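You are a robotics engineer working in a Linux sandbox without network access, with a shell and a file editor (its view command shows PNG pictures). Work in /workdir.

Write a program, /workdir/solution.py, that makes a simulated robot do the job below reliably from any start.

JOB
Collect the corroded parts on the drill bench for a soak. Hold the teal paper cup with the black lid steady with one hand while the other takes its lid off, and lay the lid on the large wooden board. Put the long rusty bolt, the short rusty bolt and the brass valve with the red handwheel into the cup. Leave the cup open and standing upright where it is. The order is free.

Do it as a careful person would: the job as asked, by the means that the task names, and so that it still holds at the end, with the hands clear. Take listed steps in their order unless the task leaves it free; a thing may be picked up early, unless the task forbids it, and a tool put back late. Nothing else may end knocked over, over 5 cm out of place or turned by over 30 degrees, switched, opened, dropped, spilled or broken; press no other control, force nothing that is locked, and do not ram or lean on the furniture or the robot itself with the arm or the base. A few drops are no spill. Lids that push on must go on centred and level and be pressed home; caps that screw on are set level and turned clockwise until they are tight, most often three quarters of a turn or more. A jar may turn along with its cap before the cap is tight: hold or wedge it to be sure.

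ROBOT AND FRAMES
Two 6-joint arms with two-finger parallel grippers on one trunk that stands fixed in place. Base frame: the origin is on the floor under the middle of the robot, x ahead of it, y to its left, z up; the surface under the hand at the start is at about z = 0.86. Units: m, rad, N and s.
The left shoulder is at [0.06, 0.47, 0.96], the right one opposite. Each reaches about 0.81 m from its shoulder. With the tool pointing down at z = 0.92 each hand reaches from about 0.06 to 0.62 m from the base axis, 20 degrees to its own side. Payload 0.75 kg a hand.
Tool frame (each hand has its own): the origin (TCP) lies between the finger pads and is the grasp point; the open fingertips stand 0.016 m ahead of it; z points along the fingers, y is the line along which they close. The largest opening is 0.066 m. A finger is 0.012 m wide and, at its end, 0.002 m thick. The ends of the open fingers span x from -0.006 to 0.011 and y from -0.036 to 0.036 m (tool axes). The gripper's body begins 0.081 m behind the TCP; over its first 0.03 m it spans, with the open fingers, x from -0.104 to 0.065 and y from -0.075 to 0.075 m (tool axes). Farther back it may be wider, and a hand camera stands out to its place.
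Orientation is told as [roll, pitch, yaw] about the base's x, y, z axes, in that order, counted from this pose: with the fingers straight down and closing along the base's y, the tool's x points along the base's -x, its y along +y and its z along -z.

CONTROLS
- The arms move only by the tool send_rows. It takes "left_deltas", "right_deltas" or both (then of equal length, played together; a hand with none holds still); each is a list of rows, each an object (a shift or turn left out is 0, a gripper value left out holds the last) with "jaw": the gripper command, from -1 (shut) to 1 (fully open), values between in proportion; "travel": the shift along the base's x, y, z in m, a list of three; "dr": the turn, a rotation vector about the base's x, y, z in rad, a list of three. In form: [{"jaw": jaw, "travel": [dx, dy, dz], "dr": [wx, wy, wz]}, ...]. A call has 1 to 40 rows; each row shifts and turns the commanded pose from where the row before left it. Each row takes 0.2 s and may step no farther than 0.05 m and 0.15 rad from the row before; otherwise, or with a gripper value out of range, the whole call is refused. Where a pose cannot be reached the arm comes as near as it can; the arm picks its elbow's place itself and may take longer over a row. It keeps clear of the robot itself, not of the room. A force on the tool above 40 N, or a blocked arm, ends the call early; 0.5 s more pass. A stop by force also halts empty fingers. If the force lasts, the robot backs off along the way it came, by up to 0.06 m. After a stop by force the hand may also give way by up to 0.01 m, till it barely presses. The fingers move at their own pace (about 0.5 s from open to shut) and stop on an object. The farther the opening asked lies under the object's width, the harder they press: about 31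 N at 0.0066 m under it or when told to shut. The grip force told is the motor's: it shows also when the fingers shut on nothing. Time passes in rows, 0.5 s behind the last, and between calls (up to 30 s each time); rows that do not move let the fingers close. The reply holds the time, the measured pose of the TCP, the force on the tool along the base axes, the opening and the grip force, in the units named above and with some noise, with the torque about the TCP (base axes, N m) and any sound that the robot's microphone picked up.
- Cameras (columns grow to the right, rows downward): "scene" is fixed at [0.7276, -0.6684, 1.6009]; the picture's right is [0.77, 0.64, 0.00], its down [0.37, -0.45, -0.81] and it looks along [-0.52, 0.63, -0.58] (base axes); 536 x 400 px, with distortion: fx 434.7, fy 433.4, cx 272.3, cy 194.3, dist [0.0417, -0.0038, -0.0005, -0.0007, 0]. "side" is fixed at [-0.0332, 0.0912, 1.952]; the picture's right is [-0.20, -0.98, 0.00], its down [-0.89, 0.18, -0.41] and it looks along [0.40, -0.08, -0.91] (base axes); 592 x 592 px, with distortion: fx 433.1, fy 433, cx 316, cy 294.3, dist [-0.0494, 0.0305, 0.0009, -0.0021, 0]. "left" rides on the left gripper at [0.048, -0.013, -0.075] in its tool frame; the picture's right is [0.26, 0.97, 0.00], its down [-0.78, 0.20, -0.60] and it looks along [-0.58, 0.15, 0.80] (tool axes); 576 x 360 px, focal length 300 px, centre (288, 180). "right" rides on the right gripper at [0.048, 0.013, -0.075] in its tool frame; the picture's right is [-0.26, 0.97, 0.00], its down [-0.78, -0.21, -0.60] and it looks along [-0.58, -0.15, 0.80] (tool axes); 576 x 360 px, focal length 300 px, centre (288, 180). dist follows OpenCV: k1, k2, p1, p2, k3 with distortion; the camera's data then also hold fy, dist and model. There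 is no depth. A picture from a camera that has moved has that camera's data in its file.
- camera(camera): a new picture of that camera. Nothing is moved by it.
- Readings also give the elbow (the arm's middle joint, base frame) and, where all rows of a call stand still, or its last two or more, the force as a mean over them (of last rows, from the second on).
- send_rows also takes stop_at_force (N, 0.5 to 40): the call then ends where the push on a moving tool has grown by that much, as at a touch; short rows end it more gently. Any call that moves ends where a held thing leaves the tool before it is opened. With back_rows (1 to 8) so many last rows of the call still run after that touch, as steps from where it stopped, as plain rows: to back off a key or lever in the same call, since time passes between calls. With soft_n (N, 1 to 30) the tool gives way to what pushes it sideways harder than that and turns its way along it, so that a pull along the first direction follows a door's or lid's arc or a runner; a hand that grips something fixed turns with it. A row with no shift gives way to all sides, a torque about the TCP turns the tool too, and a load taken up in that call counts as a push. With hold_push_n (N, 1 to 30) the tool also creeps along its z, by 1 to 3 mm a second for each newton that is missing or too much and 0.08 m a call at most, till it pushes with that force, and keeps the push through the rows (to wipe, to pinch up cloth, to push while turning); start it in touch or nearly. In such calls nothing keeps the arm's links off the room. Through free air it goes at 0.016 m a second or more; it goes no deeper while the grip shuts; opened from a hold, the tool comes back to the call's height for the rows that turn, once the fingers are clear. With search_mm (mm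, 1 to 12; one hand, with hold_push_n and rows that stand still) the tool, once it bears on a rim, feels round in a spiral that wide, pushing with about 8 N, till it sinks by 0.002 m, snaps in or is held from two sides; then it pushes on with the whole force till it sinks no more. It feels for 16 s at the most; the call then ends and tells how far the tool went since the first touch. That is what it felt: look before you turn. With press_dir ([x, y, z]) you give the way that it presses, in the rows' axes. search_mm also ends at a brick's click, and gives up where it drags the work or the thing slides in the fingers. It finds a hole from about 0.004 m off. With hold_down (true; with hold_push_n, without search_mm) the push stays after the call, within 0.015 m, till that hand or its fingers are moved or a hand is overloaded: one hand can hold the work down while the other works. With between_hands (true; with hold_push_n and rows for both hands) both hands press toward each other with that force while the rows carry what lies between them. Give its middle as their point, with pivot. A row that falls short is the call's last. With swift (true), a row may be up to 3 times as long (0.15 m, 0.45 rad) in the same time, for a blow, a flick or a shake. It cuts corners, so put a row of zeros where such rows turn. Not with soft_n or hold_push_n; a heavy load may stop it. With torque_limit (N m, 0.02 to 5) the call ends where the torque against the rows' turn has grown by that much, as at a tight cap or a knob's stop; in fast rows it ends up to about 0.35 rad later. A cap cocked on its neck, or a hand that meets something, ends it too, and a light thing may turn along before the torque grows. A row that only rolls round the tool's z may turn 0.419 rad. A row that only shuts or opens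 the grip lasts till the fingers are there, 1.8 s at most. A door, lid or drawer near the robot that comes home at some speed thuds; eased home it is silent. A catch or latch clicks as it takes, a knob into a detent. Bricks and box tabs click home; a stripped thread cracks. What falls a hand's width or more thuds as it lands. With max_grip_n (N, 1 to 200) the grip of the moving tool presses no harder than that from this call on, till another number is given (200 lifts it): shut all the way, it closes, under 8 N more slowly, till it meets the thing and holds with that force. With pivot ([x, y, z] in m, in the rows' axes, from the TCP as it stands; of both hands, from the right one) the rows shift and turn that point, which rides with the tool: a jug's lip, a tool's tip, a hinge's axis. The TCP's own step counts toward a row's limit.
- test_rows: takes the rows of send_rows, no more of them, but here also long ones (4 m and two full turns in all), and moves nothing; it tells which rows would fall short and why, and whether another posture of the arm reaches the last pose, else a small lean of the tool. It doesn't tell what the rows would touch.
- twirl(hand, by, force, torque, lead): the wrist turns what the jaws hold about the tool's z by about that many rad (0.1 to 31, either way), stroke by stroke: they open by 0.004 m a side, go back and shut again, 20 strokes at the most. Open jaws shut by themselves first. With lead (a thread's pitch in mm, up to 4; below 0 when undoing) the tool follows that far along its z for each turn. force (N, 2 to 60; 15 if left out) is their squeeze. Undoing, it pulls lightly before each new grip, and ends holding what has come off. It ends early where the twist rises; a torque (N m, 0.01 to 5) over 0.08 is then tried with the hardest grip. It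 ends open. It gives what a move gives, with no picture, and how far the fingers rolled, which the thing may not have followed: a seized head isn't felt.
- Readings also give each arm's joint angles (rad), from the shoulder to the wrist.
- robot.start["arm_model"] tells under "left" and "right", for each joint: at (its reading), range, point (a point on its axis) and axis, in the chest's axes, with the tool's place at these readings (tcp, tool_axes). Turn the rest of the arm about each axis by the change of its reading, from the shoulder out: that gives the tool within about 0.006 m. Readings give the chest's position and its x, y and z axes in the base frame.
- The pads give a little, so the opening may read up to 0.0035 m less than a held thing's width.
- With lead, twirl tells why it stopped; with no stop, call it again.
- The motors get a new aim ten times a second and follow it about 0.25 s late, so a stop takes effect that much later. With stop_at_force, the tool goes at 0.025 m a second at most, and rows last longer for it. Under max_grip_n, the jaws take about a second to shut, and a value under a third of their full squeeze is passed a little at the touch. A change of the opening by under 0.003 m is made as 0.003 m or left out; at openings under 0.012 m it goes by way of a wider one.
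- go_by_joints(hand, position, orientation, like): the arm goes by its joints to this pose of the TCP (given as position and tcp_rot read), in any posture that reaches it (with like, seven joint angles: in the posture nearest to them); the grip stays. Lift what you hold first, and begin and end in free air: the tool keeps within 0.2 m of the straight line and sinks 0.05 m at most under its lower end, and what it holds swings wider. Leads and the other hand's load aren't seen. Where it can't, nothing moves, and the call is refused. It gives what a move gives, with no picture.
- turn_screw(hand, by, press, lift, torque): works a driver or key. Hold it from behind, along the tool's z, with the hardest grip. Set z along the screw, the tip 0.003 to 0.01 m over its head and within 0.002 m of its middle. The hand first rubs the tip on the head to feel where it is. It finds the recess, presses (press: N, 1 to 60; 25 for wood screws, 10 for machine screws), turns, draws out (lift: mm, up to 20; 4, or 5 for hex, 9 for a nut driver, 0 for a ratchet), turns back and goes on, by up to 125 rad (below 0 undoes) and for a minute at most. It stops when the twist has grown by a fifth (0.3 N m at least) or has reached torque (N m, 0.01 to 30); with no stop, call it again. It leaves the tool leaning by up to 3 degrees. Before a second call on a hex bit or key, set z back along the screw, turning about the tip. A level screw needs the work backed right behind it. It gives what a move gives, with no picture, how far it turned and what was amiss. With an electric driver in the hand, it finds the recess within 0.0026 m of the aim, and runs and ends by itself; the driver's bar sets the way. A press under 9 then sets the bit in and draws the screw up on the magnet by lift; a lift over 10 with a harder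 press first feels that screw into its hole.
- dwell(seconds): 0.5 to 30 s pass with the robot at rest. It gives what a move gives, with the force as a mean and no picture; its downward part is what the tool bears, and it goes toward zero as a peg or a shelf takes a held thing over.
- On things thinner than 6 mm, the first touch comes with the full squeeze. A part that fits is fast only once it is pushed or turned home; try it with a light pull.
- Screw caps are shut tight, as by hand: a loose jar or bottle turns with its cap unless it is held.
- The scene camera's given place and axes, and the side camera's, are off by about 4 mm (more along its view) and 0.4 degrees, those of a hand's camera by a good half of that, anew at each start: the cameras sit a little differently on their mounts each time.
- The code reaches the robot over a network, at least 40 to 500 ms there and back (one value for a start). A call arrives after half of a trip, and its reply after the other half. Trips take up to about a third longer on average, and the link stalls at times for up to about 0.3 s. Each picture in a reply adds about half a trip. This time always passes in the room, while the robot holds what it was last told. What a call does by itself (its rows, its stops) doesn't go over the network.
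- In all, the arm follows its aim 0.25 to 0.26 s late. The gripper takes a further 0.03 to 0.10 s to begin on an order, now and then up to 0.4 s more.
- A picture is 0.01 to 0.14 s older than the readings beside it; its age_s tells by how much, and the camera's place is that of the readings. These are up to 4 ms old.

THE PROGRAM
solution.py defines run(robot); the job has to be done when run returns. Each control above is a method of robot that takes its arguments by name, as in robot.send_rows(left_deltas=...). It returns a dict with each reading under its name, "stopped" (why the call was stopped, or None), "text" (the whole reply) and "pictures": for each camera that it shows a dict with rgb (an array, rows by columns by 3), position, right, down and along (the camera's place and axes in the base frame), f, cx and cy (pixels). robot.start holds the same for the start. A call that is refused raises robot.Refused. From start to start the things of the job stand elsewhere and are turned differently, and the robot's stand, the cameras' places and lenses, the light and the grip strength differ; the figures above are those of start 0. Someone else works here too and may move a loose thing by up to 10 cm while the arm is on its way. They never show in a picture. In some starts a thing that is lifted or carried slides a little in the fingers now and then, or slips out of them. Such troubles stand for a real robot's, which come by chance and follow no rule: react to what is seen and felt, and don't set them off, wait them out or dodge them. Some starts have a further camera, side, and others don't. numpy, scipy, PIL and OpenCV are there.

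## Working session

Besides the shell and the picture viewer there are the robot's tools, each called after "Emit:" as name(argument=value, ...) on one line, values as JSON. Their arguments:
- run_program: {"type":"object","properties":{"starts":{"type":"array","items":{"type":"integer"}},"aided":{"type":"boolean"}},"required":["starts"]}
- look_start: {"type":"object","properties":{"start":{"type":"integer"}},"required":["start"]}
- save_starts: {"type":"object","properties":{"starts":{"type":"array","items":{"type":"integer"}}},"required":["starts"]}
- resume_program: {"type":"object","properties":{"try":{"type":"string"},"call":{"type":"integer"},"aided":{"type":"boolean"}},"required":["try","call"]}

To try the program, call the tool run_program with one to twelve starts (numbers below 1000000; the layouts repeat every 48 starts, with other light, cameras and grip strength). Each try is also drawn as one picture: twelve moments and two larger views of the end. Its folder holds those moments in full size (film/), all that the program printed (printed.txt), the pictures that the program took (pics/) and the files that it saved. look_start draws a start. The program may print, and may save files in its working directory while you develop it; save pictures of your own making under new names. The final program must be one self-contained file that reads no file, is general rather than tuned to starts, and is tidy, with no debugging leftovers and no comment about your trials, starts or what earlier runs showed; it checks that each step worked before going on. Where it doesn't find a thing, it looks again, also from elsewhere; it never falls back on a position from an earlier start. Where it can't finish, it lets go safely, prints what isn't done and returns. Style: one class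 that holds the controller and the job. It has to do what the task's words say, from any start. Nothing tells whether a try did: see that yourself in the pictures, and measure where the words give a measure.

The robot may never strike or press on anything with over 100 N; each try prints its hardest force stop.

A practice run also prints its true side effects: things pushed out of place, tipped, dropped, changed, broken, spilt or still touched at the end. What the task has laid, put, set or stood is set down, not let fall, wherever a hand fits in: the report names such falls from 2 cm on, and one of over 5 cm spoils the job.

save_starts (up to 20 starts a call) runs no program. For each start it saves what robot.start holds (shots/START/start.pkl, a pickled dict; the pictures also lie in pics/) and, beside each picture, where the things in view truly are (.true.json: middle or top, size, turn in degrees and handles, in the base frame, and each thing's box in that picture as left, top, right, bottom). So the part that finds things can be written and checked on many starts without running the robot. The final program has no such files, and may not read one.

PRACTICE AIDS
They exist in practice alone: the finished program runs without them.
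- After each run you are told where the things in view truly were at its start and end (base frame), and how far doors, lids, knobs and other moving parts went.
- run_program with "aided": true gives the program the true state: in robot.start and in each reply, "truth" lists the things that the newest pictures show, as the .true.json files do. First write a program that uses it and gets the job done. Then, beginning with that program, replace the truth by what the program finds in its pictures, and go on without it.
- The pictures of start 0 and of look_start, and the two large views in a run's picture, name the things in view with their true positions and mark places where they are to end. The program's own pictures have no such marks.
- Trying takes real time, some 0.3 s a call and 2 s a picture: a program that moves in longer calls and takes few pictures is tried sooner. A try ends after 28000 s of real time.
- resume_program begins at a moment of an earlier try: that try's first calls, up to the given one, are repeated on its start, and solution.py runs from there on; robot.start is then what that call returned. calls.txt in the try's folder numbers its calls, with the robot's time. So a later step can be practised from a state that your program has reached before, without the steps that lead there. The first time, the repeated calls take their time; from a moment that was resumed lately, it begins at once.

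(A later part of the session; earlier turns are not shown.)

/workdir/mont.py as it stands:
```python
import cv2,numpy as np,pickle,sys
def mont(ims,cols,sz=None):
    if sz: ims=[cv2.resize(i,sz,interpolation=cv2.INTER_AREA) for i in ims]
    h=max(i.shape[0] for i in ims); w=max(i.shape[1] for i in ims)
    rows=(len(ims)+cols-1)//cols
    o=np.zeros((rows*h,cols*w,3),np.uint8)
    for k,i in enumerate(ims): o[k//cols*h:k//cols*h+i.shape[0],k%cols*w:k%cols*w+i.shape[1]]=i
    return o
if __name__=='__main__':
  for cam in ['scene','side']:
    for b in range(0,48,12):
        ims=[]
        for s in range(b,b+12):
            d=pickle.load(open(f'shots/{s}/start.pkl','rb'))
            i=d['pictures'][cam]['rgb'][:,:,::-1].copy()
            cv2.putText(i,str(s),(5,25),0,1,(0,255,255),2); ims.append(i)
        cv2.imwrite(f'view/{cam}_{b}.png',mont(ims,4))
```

View /workdir/view/scene_0.png

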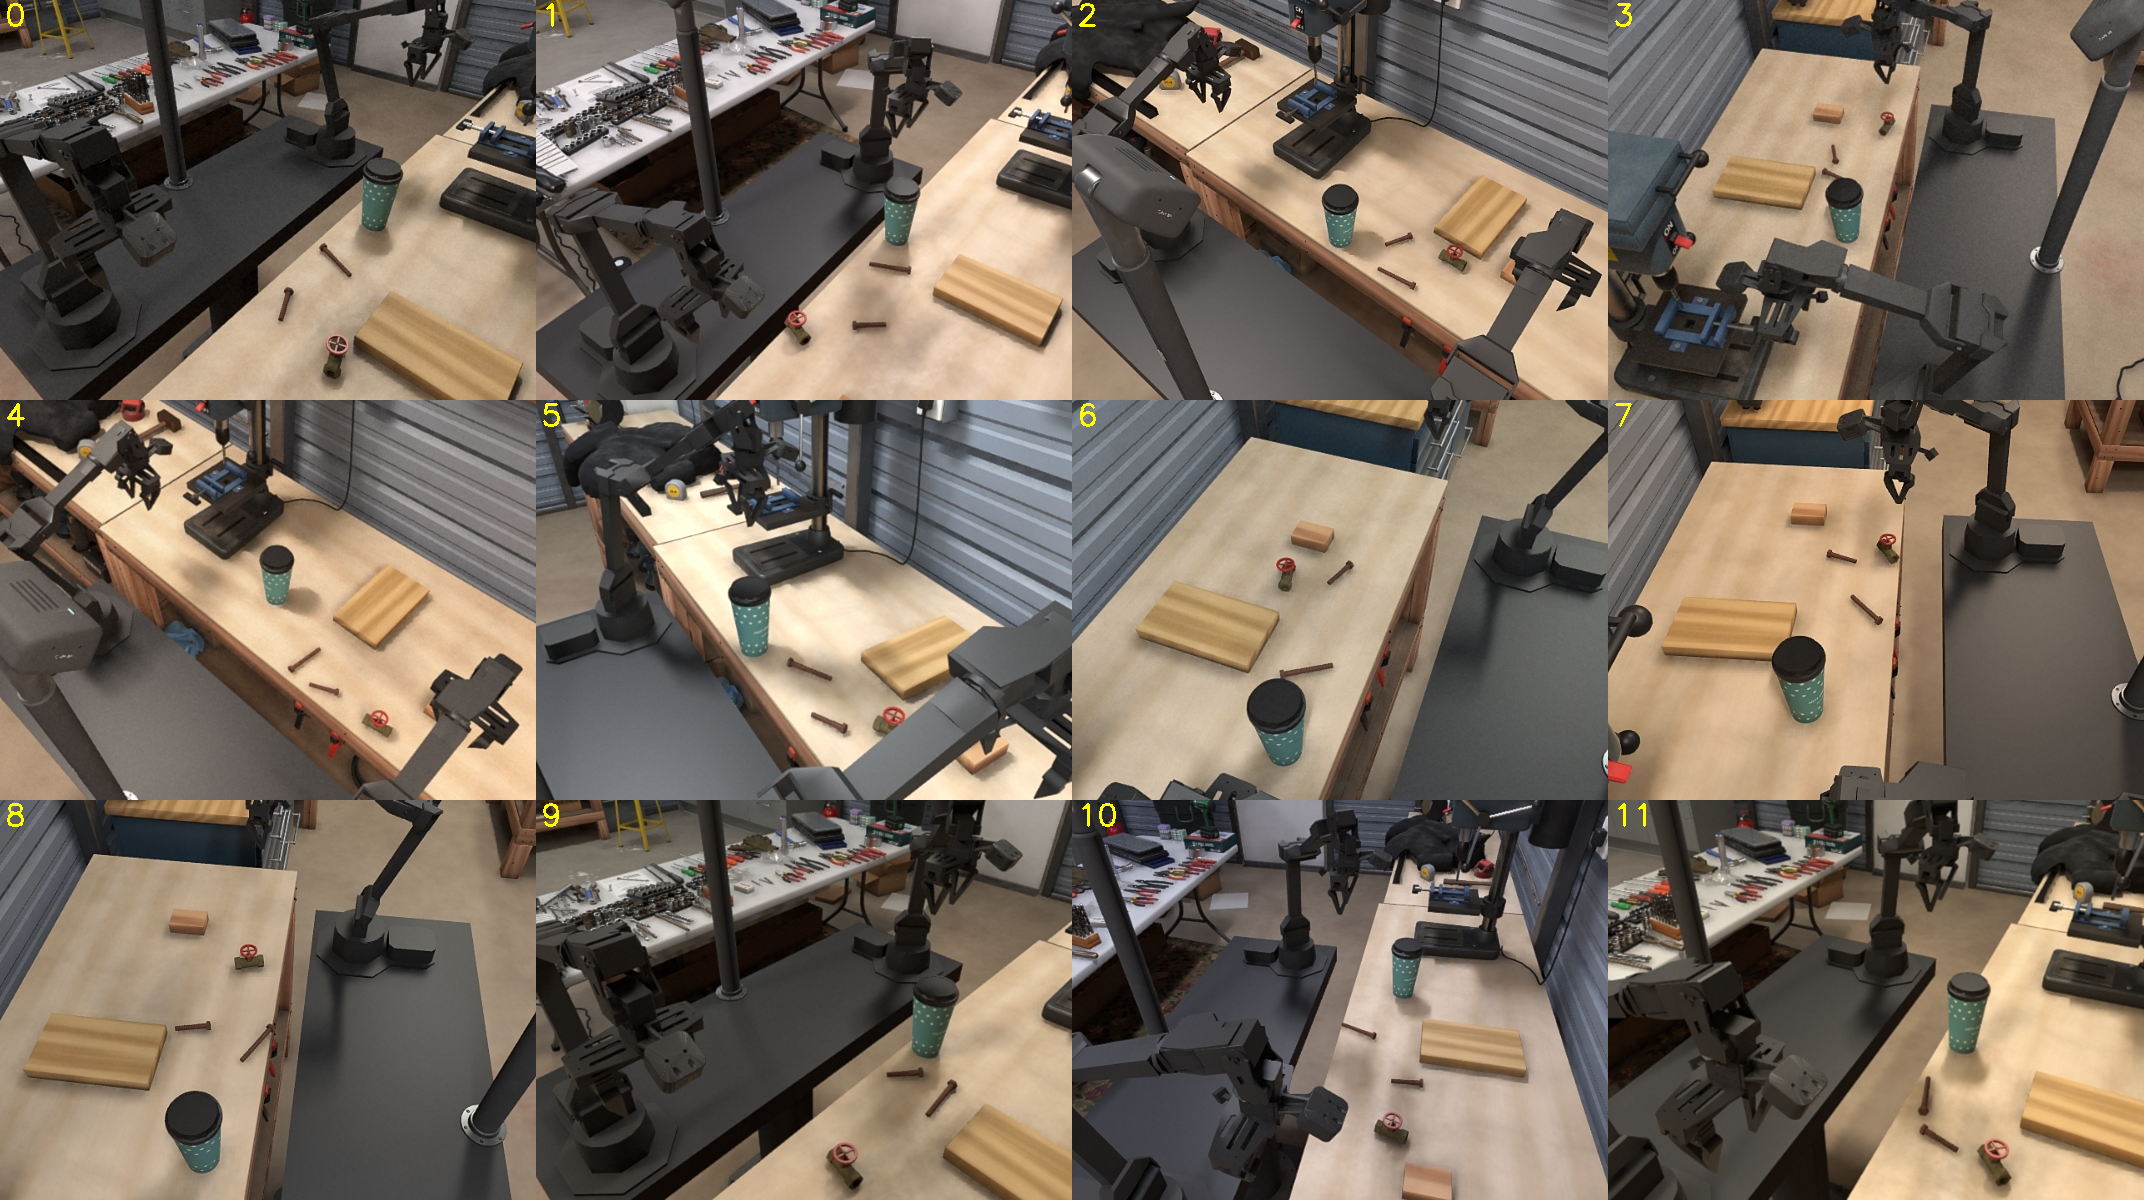

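View /workdir/view/side_0.png

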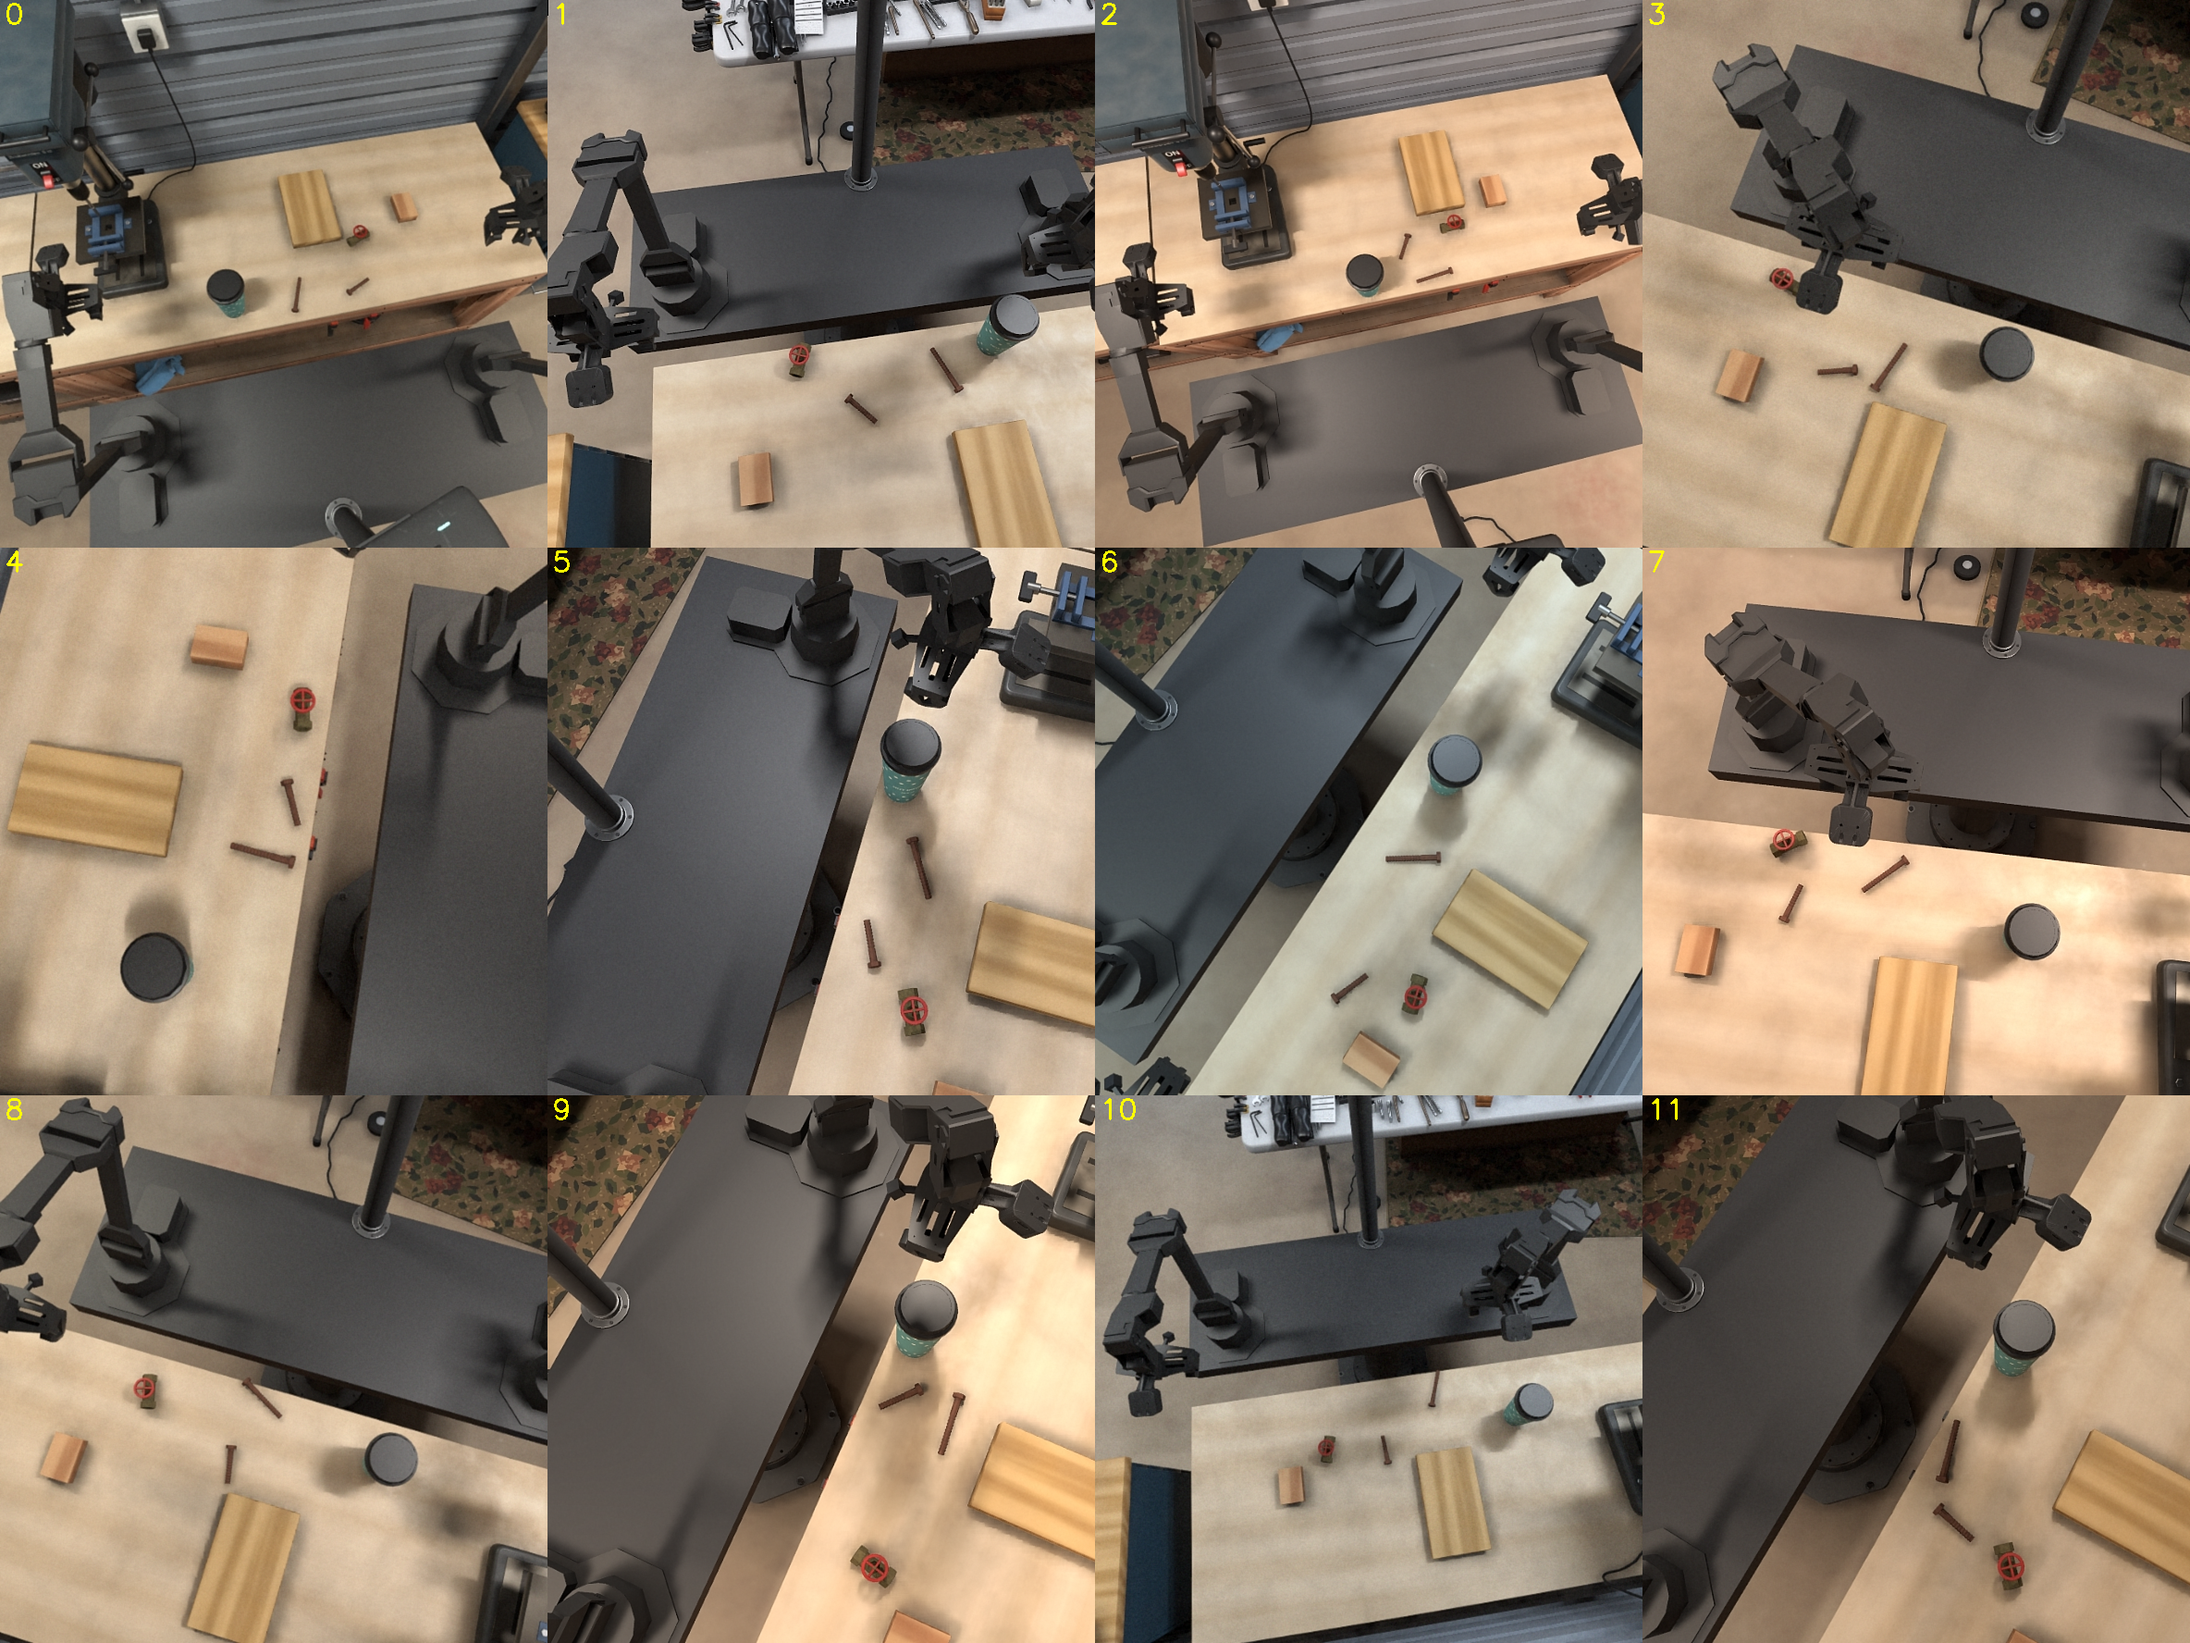

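```bash
cd /workdir; cat > crop.py <<'E'
import cv2,numpy as np,pickle,json
from mont import mont
ims=[]
for s,cam in [(5,'scene'),(6,'scene'),(7,'scene'),(11,'scene'),(9,'scene'),(38,'scene'),(5,'side'),(9,'side'),(4,'side'),(11,'side'),(25,'scene'),(27,'scene')]:
    d=pickle.load(open(f'shots/{s}/start.pkl','rb'))
    T={t['name']:t for t in json.load(open(f'shots/{s}/pics/000_{cam}.true.json'))['things']}
    b=T['cup lid']['box']; cx=(b[0]+b[2])//2; cy=(b[1]+b[3])//2+20
    i=d['pictures'][cam]['rgb'][:,:,::-1]
    i=cv2.getRectSubPix(np.ascontiguousarray(i),(110,110),(cx,cy))
    i=(255*(i/255.)**0.6).astype(np.uint8)
    ims.append(cv2.resize(i,(400,400),interpolation=cv2.INTER_CUBIC))
cv2.imwrite('view/c.png',mont(ims,4))
E
python3 crop.py
```

```text
(no output)
```

View /workdir/view/c.png

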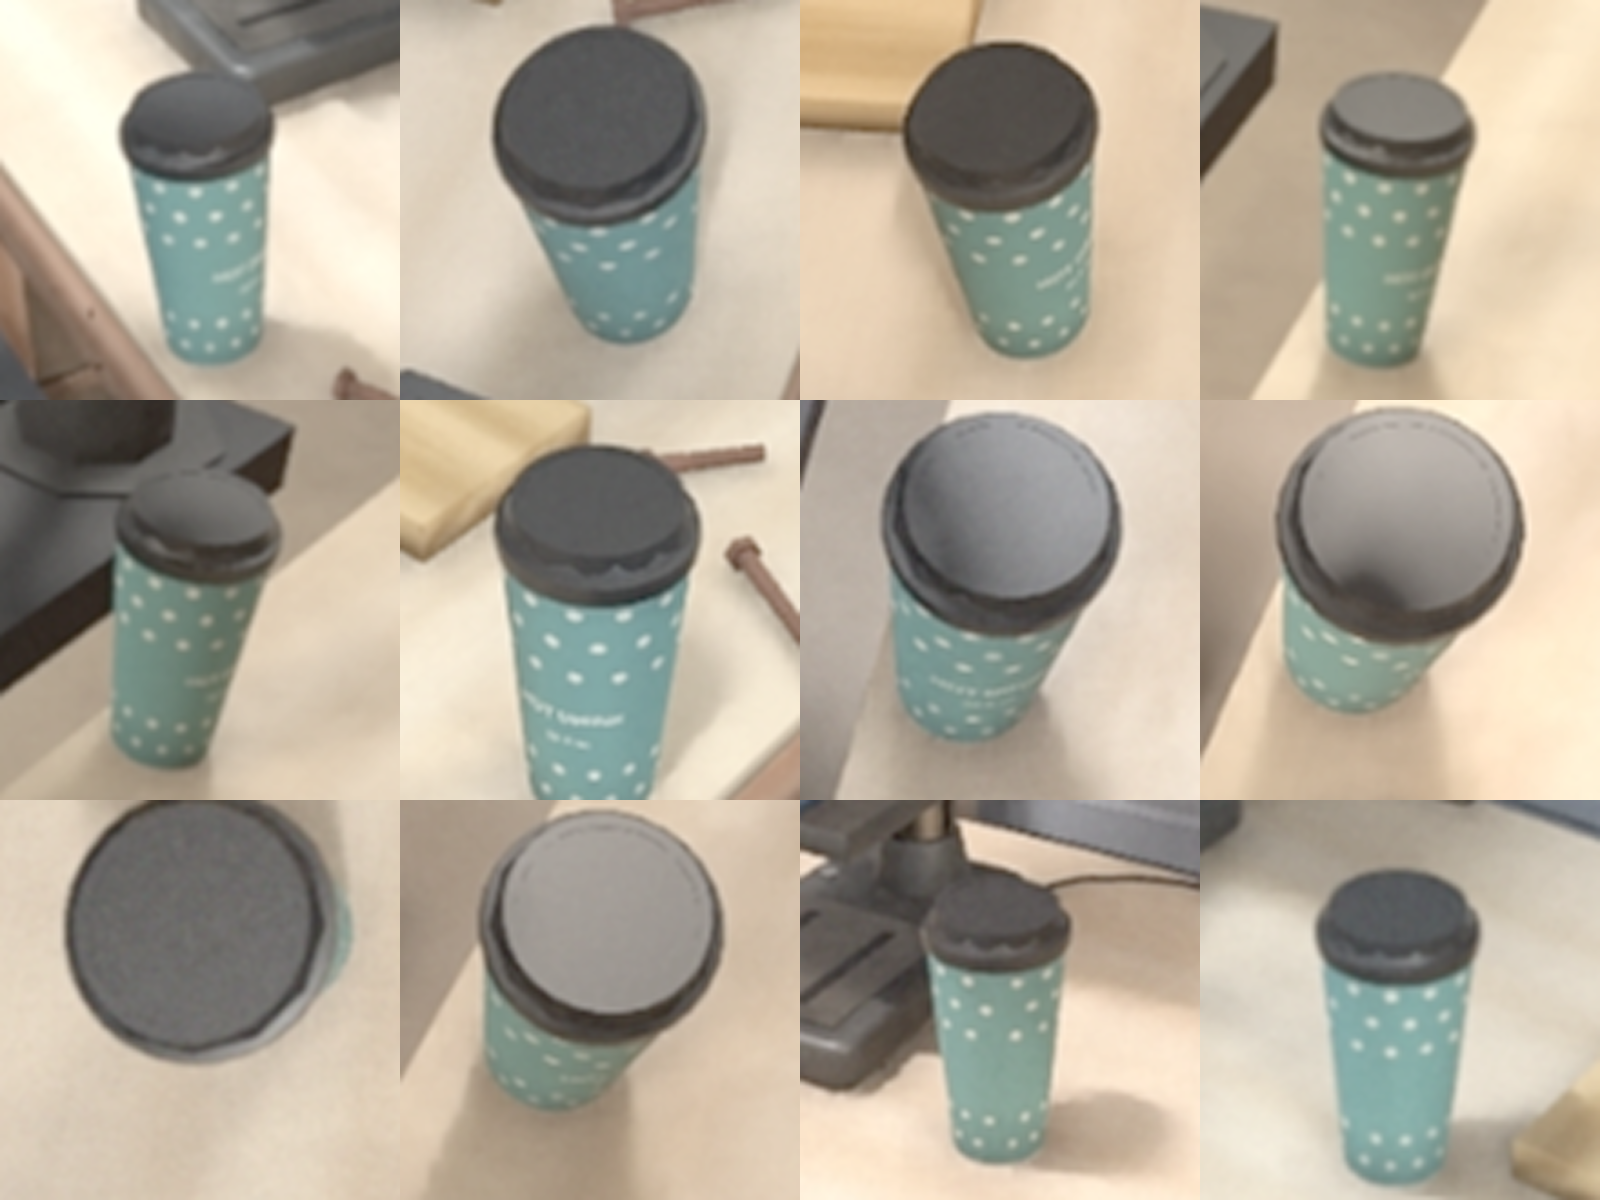

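```bash
cd /workdir; cat > solution.py <<'E'
import os, sys, numpy as np
def run(robot):
    print(os.getcwd(), os.listdir('.'), sys.path, sys.version, os.path.exists('/workdir/mont.py'))
    print([a for a in dir(robot) if not a.startswith('__')])
    print(robot.start.keys())
    print(robot.start.get('truth'))
    r=robot.send_rows(right_deltas=[{"travel":[0.02,0.04,0]}]*5)
    print(r['text']); print(r.keys(), r['pictures'].keys())
    r=robot.send_rows(right_deltas=[{}]*3)
    print(r['text'])
    r=robot.send_rows(right_deltas=[{}]*3)
    print(r['right_position'])
    r=robot.send_rows(right_deltas=[{"travel":[-0.02,-0.04,0]}]*5)
    print(r['right_position'])
    r=robot.camera(camera='right')
    print(r['text']); print(r.keys(), r['pictures'].keys())
    r=robot.test_rows(right_deltas=[{"travel":[0.2,0.6,0]}])
    print(r)
E
```

```text
(no output)
```

Emit:
run_program(starts=[0], aided=true)

```text
start 0: the program ran to its end; ended at 6 s after 6 calls; force stops 0; side effects: none; picture: runs/004_start0/film.png
truly, at the start (base frame, m): paper coffee cup middle [0.369, 0.18, 0.941], turned -114.0 degrees; long rusty bolt middle [0.371, -0.006, 0.868], turned -19.0 degrees; short rusty bolt middle [0.361, -0.186, 0.868], turned -65.0 degrees; tarnished brass valve middle [0.513, -0.227, 0.888], turned -69.0 degrees; drill vise screw middle [0.453, 0.455, 1.07], turned to -0.0 degrees (shut 0.0, open 2520.0); drill vise jaw middle [0.53, 0.455, 1.069], slid to -0.0 (shut 0.0, open 0.028); drill press switch middle [0.52, 0.455, 1.331], turned to -0.0 degrees (shut 0.0, open 50.0); drill press chuck middle [0.585, 0.455, 1.212], turned to 0.0 degrees (shut 0.0, open 360.0); drill press table middle [0.59, 0.455, 1.041], slid to 0.06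 (shut 0.0, open 0.08); drill press quill middle [0.585, 0.455, 1.303], slid to -0.0 (shut 0.0, open 0.07); cup lid middle [0.369, 0.18, 1.032], turned -114.0 degrees; drill press feed lever middle [0.62, 0.369, 1.33], turned to -0.0 degrees (shut 0.0, open 160.0); pine block middle [0.59, -0.4, 0.875], turned 0.0 degrees; table crank middle [0.72, 0.383, 1.068], turned to -0.0 degrees (shut -2160.0, open 720.0)
truly, at the end (base frame, m): paper coffee cup middle [0.369, 0.18, 0.941], turned -114.0 degrees; long rusty bolt middle [0.371, -0.006, 0.868], turned -19.0 degrees; short rusty bolt middle [0.361, -0.186, 0.868], turned -65.0 degrees; tarnished brass valve middle [0.513, -0.227, 0.888], turned -69.0 degrees; drill vise screw middle [0.453, 0.455, 1.07], turned to -0.0 degrees (shut 0.0, open 2520.0); drill vise jaw middle [0.53, 0.455, 1.069], slid to -0.0 (shut 0.0, open 0.028); drill press switch middle [0.52, 0.455, 1.331], turned to -0.0 degrees (shut 0.0, open 50.0); drill press chuck middle [0.585, 0.455, 1.212], turned to 0.0 degrees (shut 0.0, open 360.0); drill press table middle [0.59, 0.455, 1.041], slid to 0.06 (shut 0.0, open 0.08); drill press quill middle [0.585, 0.455, 1.303], slid to -0.0 (shut 0.0, open 0.07); cup lid middle [0.369, 0.18, 1.032], turned -114.0 degrees; drill press feed lever middle [0.62, 0.369, 1.33], turned to -0.0 degrees (shut 0.0, open 160.0); pine block middle [0.59, -0.4, 0.875], turned 0.0 degrees; table crank middle [0.72, 0.383, 1.068], turned to -0.0 degrees (shut -2160.0, open 720.0)
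truly, parts that move: drill vise screw turns from 0 (shut) to 2520 (open) degrees: -0 at the start, -0 to -0 on the way, -0 at the end; drill vise jaw slides from 0 (shut) to 28 (open) mm: -0 at the start, -0 to -0 on the way, -0 at the end; drill press switch turns from 0 (shut) to 50 (open) degrees: -0 at the start, -0 to -0 on the way, -0 at the end; drill press chuck turns from 0 (shut) to 360 (open) degrees: 0 at the start, 0 to 0 on the way, 0 at the end; drill press table slides from 0 (shut) to 80 (open) mm: 60 at the start, 60 to 60 on the way, 60 at the end; drill press quill slides from 0 (shut) to 70 (open) mm: -0 at the start, -0 to -0 on the way, -0 at the end; drill press feed lever turns from 0 (shut) to 160 (open) degrees: -0 at the start, -0 to -0 on the way, -0 at the end; table crank turns from -2160 (shut) to 720 (open) degrees: -0 at the start, -0 to -0 on the way, -0 at the end
w 1 (row 1: joint 5 at its end (1 is at the shoulder); short by 0.316 m and 0.0 rad; no clear posture reaches the last pose from here)', 'truth': [{'name': 'paper coffee cup', 'centre': [0.369, 0.18, 0.941], 'size': [0.09, 0.088, 0.162], 'yaw': -114.0, 'tilt': 0, 'foot_top_z': [0.86, 1.022]}, {'name': 'long rusty bolt', 'centre': [0.371, -0.006, 0.868], 'size': [0.108, 0.022, 0.019], 'yaw': -19.0, 'tilt': 3, 'foot_top_z': [0.856, 0.88]}, {'name': 'short rusty bolt', 'centre': [0.361, -0.186, 0.868], 'size': [0.078, 0.022, 0.019], 'yaw': -65.0, 'tilt': 4, 'foot_top_z': [0.856, 0.88]}, {'name': 'tarnished brass valve', 'centre': [0.513, -0.227, 0.888], 'size': [0.07, 0.04, 0.056], 'yaw': -69.0, 'tilt': 0, 'foot_top_z': [0.86, 0.916]}, {'name': 'drill vise screw', 'centre': [0.453, 0.455, 1.07], 'handles': [[0.45, 0.455, 1.07]], 'moves': 'turns', 'axis': [1.0, 0.0, 0.0], 'pivot':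 [0.47, 0.455, 1.07], 'now': -0.0, 'shut_open': [0.0, 2520.0]}, {'name': 'drill vise jaw', 'centre': [0.53, 0.455, 1.069], 'moves': 'slides', 'axis': [1.0, 0.0, 0.0], 'now': -0.0, 'shut_open': [0.0, 0.028]}, {'name': 'drill press switch', 'centre': [0.52, 0.455, 1.331], 'handles': [[0.514, 0.455, 1.328]], 'moves': 'turns', 'axis': [0.0, 1.0, 0.0], 'pivot': [0.535, 0.455, 1.338], 'now': -0.0, 'shut_open': [0.0, 50.0]}, {'name': 'drill press chuck', 'centre': [0.585, 0.455, 1.212], 'moves': 'turns', 'axis': [0.0, 0.0, -1.0], 'pivot': [0.585, 0.455, 1.16], 'now': 0.0, 'shut_open': [0.0, 360.0]}, {'name': 'drill press table', 'centre': [0.59, 0.455, 1.041], 'moves': 'slides', 'axis': [0.0, 0.0, 1.0], 'now': 0.06, 'shut_open': [0.0, 0.08]}, {'name': 'drill press quill', 'centre': [0.585, 0.455, 1.303], 'moves': 'slides', 'axis': [0.0, 0.0, -1.0], 'now': -0.0, 'shut_open': [0.0, 0.07]}, {'name': 'cup lid', 'centre': [0.369, 0.18, 1.032], 'size': [0.092, 0.092, 0.016], 'yaw': -114.0, 'tilt': 0, 'foot_top_z': [1.024, 1.04]}, {'name': 'drill press feed lever', 'centre': [0.62, 0.369, 1.33], 'handles': [[0.517, 0.355, 1.417]], 'moves': 'turns', 'axis': [0.0, -1.0, 0.0], 'pivot': [0.62, 0.385, 1.33], 'now': -0.0, 'shut_open': [0.0, 160.0]}, {'name': 'pine block', 'centre': [0.59, -0.4, 0.875], 'size': [0.09, 0.06, 0.03], 'yaw': 0.0, 'tilt': 0, 'foot_top_z': [0.86, 0.89]}, {'name': 'table crank', 'centre': [0.72, 0.383, 1.068], 'handles': [[0.72, 0.367, 1.085]], 'moves': 'turns', 'axis': [0.0, -1.0, 0.0], 'pivot': [0.72, 0.405, 1.03], 'now': -0.0, 'shut_open': [-2160.0, 720.0]}], 'pictures': {}}
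```

```bash
cd /workdir; ls -R runs/004_start0 | head -40; cut -c1-1500 runs/004_start0/printed.txt | grep -v "^\[{'name" | cut -c1-900; cat runs/004_start0/calls.txt | cut -c1-300
```

```text
runs/004_start0:
calls.txt
film
film.png
pics
printed.txt
solution.py

runs/004_start0/film:
00_0s.png
01_0s.png
02_0s.png
03_6s.png
04_6s.png
05_6s.png
06_6s.png
07_6s.png
08_6s.png
09_6s.png
10_6s.png
11_6s.png

runs/004_start0/pics:
000_left.json
000_left.png
000_right.json
000_right.png
000_scene.json
000_scene.png
000_side.json
000_side.png
006_right.json
006_right.png
['Refused', '_answer', '_n', 'start']
dict_keys(['stopped', 'text', 'time', 'left_position', 'left_tcp_rot', 'left_contact_force', 'left_ft_torque', 'left_opening', 'left_grasp_force', 'left_joint angles', 'left_elbow', 'right_position', 'right_tcp_rot', 'right_contact_force', 'right_ft_torque', 'right_opening', 'right_grasp_force', 'right_joint angles', 'right_elbow', 'chest position', 'chest axes', 'truth', 'pictures', 'arm_model'])
time: 1.6
left_position: [0.3005, 0.47, 1.1582]
left_tcp_rot: [0.002, 0.005, -0.002]
left_contact_force: [-2.1, 0.4, -1.0]
left_ft_torque: [0.05, 0.12, -0.03]
left_opening: 0.0659
left_grasp_force: 0.1
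left_joint angles: [0.002, -0.337, 0.0, 1.585, -0.002, 1.901, -0.003]
left_elbow: [0.017, 0.4698, 1.2631]
right_position: [0.3992, -0.272, 1.1568]
right_tcp_rot: [-0.007, 0.005, 0.005]
right_contact_force: [-14.8, -8.0, -12.7]
right_ft_torque: [0.18, -0.16, 0.06]
right_opening: 0.0659
right_grasp_force: 0.0
right_joint angles: [0.531, 0.197, 0.0, 0.984, -0.003, 1.969, 0.524]
right_elbow: [0.1609, -0.4111, 1.2431]
right joints allow a turn about the tool's z of: [2.443, -3.491]
chest position: [-0.0, -0.0001, 0.9599]
chest axes: [[1.0, 0.0, 0.0], [0.0, 1.0, 0.0], [0.0, 0.0, 1.0]]
dict_keys(['stopped', 'text', 'time', 'left_position', 'left_tcp_rot', 'left_contact_force', 'left_ft_torque', 'left_opening', 'left_grasp_force', 'left_joint angles', 'left_elbow', 'right_position', 'right_tcp_rot', 'right_contact_force', 'right_ft_torque', 'right_opening', 'right_grasp_force', 'right_joint angles', 'right_elbow', "right joints allow a turn about the tool's z of", 'chest position', 'chest axes', 'truth', 'pictures']) dict_keys([])
time: 2.9
left_position: [0.3005, 0.47, 1.1582]
left_tcp_rot: [0.002, 0.005, -0.002]
left_contact_force: [-1.3, -0.8, -1.3]
left_mean force: [-1.17, -0.66, -0.75]
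left_ft_torque: [0.07, 0.11, 0.0]
left_opening: 0.0659
left_grasp_force: 0.0
left_joint angles: [0.002, -0.337, 0.0, 1.585, -0.002, 1.901, -0.003]
left_elbow: [0.017, 0.4698, 1.2631]
right_position: [0.3999, -0.2707, 1.1573]
right_tcp_rot: [-0.007, 0.004, 0.005]
right_contact_force: [-14.3, -8.9, -11.8]
right_mean force: [-14.24, -9.47, -13.69]
right_ft_torque: [0.22, -0.18, 0.1]
right_opening: 0.0659
right_grasp_force: 0.0
right_joint angles: [0.532, 0.201, 0.0, 0.976, -0.003, 1.97, 0.525]
right_elbow: [0.1618, -0.4099, 1.2421]
right joints allow a turn about the tool's z of: [2.443, -3.491]
chest position: [-0.0, -0.0001, 0.9599]
chest axes: [[1.0, 0.0, 0.0], [0.0, 1.0, 0.0], [0.0, 0.0, 1.0]]
[0.3999, -0.2706, 1.1574]
[0.3048, -0.4684, 1.1573]
taken
dict_keys(['stopped', 'text', 'taken', 'truth', 'pictures']) dict_keys(['right'])
{'stopped': None, 'text': 'right hand would fall short: row 1 (row 1: joint 5 at its end (1 is at the shoulder); short by 0.316 m and 0.0 rad; no clear posture reaches the last pose from here)', 'right hand would fall short': 'row 1 (row 1: joint 5 at its end (1 is at the shoulder); short by 0.316 m and 0.0 rad; no clear posture reaches the last pose from here)', 'truth': [{'name': 'paper coffee cup', 'centre': [0.369, 0.18, 0.941], 'size': [0.09, 0.088, 0.162], 'yaw': -114.0, 'tilt': 0, 'foot_top_z': [0.86, 1.022]}, {'name': 'long rusty bolt', 'centre': [0.371, -0.006, 0.868], 'size': [0.108, 0.022, 0.019], 'yaw': -19.0, 'tilt': 3, 'foot_top_z': [0.856, 0.88]}, {'name': 'short rusty bolt', 'centre': [0.361, -0.186, 0.868], 'size': [0.078, 0.022, 0.019], 'yaw': -65.0, 'tilt': 4, 'foot_top_z': [0.856, 0.88]}, {'name': 'tarnished brass valve', 'centre': [0.513, -0.227, 0.888], 'size': [0.0
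1 1.6 s send_rows
2 2.9 s send_rows
3 4.1 s send_rows
4 5.8 s send_rows
5 5.9 s camera
6 6.1 s test_rows
```

```bash
cd /workdir; cat > lib.py <<'E'
import numpy as np, pickle
from scipy.spatial.transform import Rotation as Rot
np.set_printoptions(precision=4,suppress=True,linewidth=200)
A=np.array
R0=np.diag([-1.,1,-1])
def rv(v): return Rot.from_rotvec(v).as_matrix()
def lg(R): return Rot.from_matrix(R).as_rotvec()
def ori(yaw,down,roll=0):
    """tool z at heading yaw, dipping by down; roll about tool z (0: fingers close horizontally, camera below)"""
    return rv([0,0,yaw])@rv([0,down-np.pi/2,0])@R0@rv([0,0,roll])
def rpy(R): return Rot.from_matrix(R@R0.T).as_euler('xyz')
def fk(model,q,chest=A([0,0,.96])):
    R=np.eye(3);t=np.zeros(3)
    for a,p,q0,qi in zip(model['axis'],model['point'],model['at'],q):
        a=A(a);n=np.linalg.norm(a)
        if n==0: continue
        Ri=rv(a/n*(qi-q0)); p=A(p)
        t=t+R@(p-Ri@p); R=R@Ri
    return R@A(model['tcp'])+t+chest, R@A(model['tool_axes']).T
class Dev:
    def __init__(s,robot):
        s.r=robot; s.last=robot.start; s.truth={}; s.note(robot.start); s.log=[]
        s.model=robot.start.get('arm_model') or pickle.load(open('/workdir/shots/0/start.pkl','rb'))['arm_model']
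    def note(s,r):
        if 'left_position' in r: s.last=r
        for t in r.get('truth',[]): s.truth[t['name']]=t
        return r
    def pose(s,h):
        return A(s.last[h+'_position']), Rot.from_euler('xyz',s.last[h+'_tcp_rot']).as_matrix()@R0
    def rows(s,h,p,R=None,step=.03,rstep=.12,jaw=None,frm=None):
        p0,Ra=frm or s.pose(h)
        d=A(p)-p0; w=lg(R@Ra.T) if R is not None else np.zeros(3)
        n=int(max(1,np.ceil(np.linalg.norm(d)/step),np.ceil(np.linalg.norm(w)/rstep)))
        row={'travel':(d/n).tolist(),'dr':(w/n).tolist()}
        if jaw is not None: row['jaw']=jaw
        return [row]*n
    def send(s,h,rows,**k):
        for i in range(0,len(rows),40):
            r=s.note(s.r.send_rows(**{h+'_deltas':rows[i:i+40]},**k))
            if r['stopped']: print('STOPPED',r['stopped']); break
        return r
    def go(s,h,p,R=None,step=.03,jaw=None,fix=0,**k):
        r=s.send(h,s.rows(h,p,R,step,jaw=jaw)+[{}],**k)
        for i in range(fix): r=s.send(h,s.rows(h,p,R,step)+[{}],**k)
        return r
    def by(s,h,d,step=.01,**k):
        return s.go(h,s.pose(h)[0]+A(d),None,step,**k)
    def jaw(s,h,v,n=4,**k): return s.send(h,[{'jaw':v}]+[{}]*n,**k)
    def cam(s,c):
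        r=s.note(s.r.camera(camera=c)); p=r['pictures'][c]
        s.log.append((c,p,{k:v for k,v in s.last.items() if k!='pictures'},dict(s.truth)))
        return p
    def show(s,h,tag=''):
        L=s.last;print(tag,h,'p',L[h+'_position'],'rot',L[h+'_tcp_rot'],'F',L.get(h+'_mean force',L[h+'_contact_force']),'open',L[h+'_opening'],'grip',L[h+'_grasp_force'],'q',L[h+'_joint angles'])
    def tr(s,*names):
        for n in names or ('paper coffee cup','cup lid'):
            t=s.truth[n];print('   ',n,t['centre'],t['yaw'],t['tilt'],t['foot_top_z'])
    def save(s): pickle.dump(s.log,open('log.pkl','wb'))
E
cat > solution.py <<'E'
import sys; sys.path.insert(0,'/workdir')
from lib import *
def run(robot):
    d=Dev(robot)
    c=A(d.truth['cup lid']['centre'])
    yaw=np.arctan2(c[1]+.47,c[0]-.06); u=A([np.cos(yaw),np.sin(yaw),0])
    # right: look at the lid from the side, camera axis roughly level
    R=ori(yaw,np.radians(37))
    d.go('right',c-u*.2+[0,0,.1],R); d.show('right'); d.cam('right')
    d.go('right',c-u*.10+[0,0,-.01],R,fix=1); d.show('right'); d.cam('right')
    d.go('right',c-u*.075+[0,0,-.02],R,fix=1); d.show('right'); d.cam('right')
    d.go('right',c-u*.10+[0,0,-.06],R,fix=1); d.show('right'); d.cam('right')
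    d.cam('scene');d.cam('side')
    d.go('right',c-u*.10+[0,0,0.0],ori(yaw,0),fix=1); d.show('right'); d.cam('right')
    d.cam('scene');d.cam('side')
    d.go('right',c-u*.10+[0,0,0.0],ori(yaw,0,np.pi/2),fix=1); d.show('right'); d.cam('right')
    d.cam('scene');d.cam('side')
    d.save()
E
```

```text
(no output)
```

Emit:
run_program(starts=[2], aided=true)

```text
start 2: the program ran to its end; ended at 22 s after 23 calls; force stops 0; side effects: none; picture: runs/005_start2/film.png
truly, at the start (base frame, m): paper coffee cup middle [0.338, 0.06, 0.941], turned 4.0 degrees; long rusty bolt middle [0.328, -0.134, 0.868], turned 96.0 degrees; short rusty bolt middle [0.433, -0.069, 0.868], turned 150.0 degrees; tarnished brass valve middle [0.464, -0.221, 0.888], turned -88.0 degrees; drill vise screw middle [0.453, 0.355, 1.07], turned to -0.0 degrees (shut 0.0, open 2520.0); drill vise jaw middle [0.53, 0.355, 1.069], slid to -0.0 (shut 0.0, open 0.028); drill press switch middle [0.52, 0.355, 1.331], turned to -0.0 degrees (shut 0.0, open 50.0); drill press chuck middle [0.585, 0.355, 1.212], turned to 0.0 degrees (shut 0.0, open 360.0); drill press table middle [0.59, 0.355, 1.041], slid to 0.06 (shut 0.0, open 0.08); drill press quill middle [0.585, 0.355, 1.303], slid to -0.0 (shut 0.0, open 0.07); pine block middle [0.55, -0.37, 0.875], turned 0.0 degrees; drill press feed lever middle [0.62, 0.269, 1.33], turned to -0.0 degrees (shut 0.0, open 160.0); cup lid middle [0.338, 0.06, 1.032], turned 4.0 degrees
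truly, at the end (base frame, m): paper coffee cup middle [0.338, 0.06, 0.941], turned 4.0 degrees; long rusty bolt middle [0.328, -0.134, 0.868], turned 96.0 degrees; short rusty bolt middle [0.433, -0.069, 0.868], turned 150.0 degrees; tarnished brass valve middle [0.464, -0.221, 0.888], turned -88.0 degrees; cup lid middle [0.338, 0.06, 1.032], turned 4.0 degrees; drill vise screw middle [0.453, 0.355, 1.07], turned to -0.0 degrees (shut 0.0, open 2520.0); drill vise jaw middle [0.53, 0.355, 1.069], slid to -0.0 (shut 0.0, open 0.028); drill press switch middle [0.52, 0.355, 1.331], turned to -0.0 degrees (shut 0.0, open 50.0); drill press chuck middle [0.585, 0.355, 1.212], turned to 0.0 degrees (shut 0.0, open 360.0); drill press table middle [0.59, 0.355, 1.041], slid to 0.06 (shut 0.0, open 0.08); drill press quill middle [0.585, 0.355, 1.303], slid to -0.0 (shut 0.0, open 0.07); spring clamp middle [0.296, -0.205, 0.711], turned 0.0 degrees; spring clamp handle middle [0.33, -0.205, 0.712], turned to -0.2 degrees (shut -28.0, open 14.0); drill press feed lever middle [0.62, 0.269, 1.33], turned to -0.0 degrees (shut 0.0, open 160.0); oak board middle [0.65, -0.2, 0.875], turned 0.0 degrees; spring clamp middle [0.296, -0.33, 0.711], turned 0.0 degrees
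truly, parts that move: drill vise screw turns from 0 (shut) to 2520 (open) degrees: -0 at the start, -0 to -0 on the way, -0 at the end; drill vise jaw slides from 0 (shut) to 28 (open) mm: -0 at the start, -0 to -0 on the way, -0 at the end; drill press switch turns from 0 (shut) to 50 (open) degrees: -0 at the start, -0 to -0 on the way, -0 at the end; drill press chuck turns from 0 (shut) to 360 (open) degrees: 0 at the start, 0 to 0 on the way, 0 at the end; drill press table slides from 0 (shut) to 80 (open) mm: 60 at the start, 60 to 60 on the way, 60 at the end; drill press quill slides from 0 (shut) to 70 (open) mm: -0 at the start, -0 to -0 on the way, -0 at the end; drill press feed lever turns from 0 (shut) to 160 (open) degrees: -0 at the start, -0 to -0 on the way, -0 at the end; spring clamp handle turns from -28 (shut) to 14 (open) degrees: -0.2 at the start, -0.2 to -0.2 on the way, -0.2 at the end
 right p [0.2437, -0.1174, 1.1349] rot [0.0, -0.936, 1.084] F [0.0, -0.5, 6.9] open 0.066 grip 0.1 q [1.096, -0.405, 0.0, 1.993, -0.017, 0.618, 0.019]
 right p [0.2916, -0.0277, 1.0219] rot [0.007, -0.925, 1.084] F [-5.9, -12.2, -3.6] open 0.066 grip 0.1 q [1.087, 0.014, 0.0, 1.958, 0.017, 0.246, -0.016]
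 right p [0.3045, -0.0068, 1.0118] rot [-0.005, -0.925, 1.089] F [-6.7, -11.7, -0.1] open 0.066 grip 0.0 q [1.086, 0.101, 0.0, 1.883, -0.012, 0.234, 0.01]
 right p [0.2911, -0.0274, 0.9669] rot [0.009, -0.918, 1.081] F [4.6, 10.4, 0.6] open 0.066 grip 0.0 q [1.089, 0.101, 0.0, 2.049, 0.023, 0.075, -0.017]
 right p [0.291, -0.0283, 1.0332] rot [-2.855, -1.566, -2.342] F [0.3, 1.1, 5.9] open 0.066 grip 0.0 q [1.091, 0.115, 0.0, 2.274, 0.005, -0.824, -0.005]
 right p [0.2922, -0.0289, 1.0277] rot [1.56, 0.002, -0.482] F [-1.4, -5.0, 2.3] open 0.066 grip 0.0 q [1.084, 0.122, 0.0, 2.276, -0.007, -0.815, 1.576]
```

```bash
cd /workdir; cat > lv.py <<'E'
"""lv.py RUN cam [cols] [scale] [indices]: montage of a run's pictures"""
import sys,glob,cv2,numpy as np,os
from mont import mont
run=sorted(glob.glob(f'runs/{sys.argv[1]}*'))[-1]
cams=sys.argv[2].split(',')
cols=int(sys.argv[3]) if len(sys.argv)>3 else 3
sc=float(sys.argv[4]) if len(sys.argv)>4 else 1
fs=[f for f in sorted(glob.glob(run+'/pics/*.png')) if any(f.endswith(c+'.png') for c in cams)]
if len(sys.argv)>5: fs=eval('fs'+sys.argv[5])
ims=[]
for f in fs:
    i=cv2.imread(f); i=(255*(i/255.)**float(os.environ.get('G',0.8))).astype(np.uint8)
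    i=cv2.resize(i,None,fx=sc,fy=sc,interpolation=cv2.INTER_AREA if sc<1 else cv2.INTER_CUBIC)
    cv2.putText(i,os.path.basename(f)[:-4],(5,18),0,.6,(0,255,255),2); ims.append(i)
cv2.imwrite('view/c.png',mont(ims,cols))
E
G=0.6 python3 lv.py 005 right 3 1 '[1:]'
```

```text
(no output)
```

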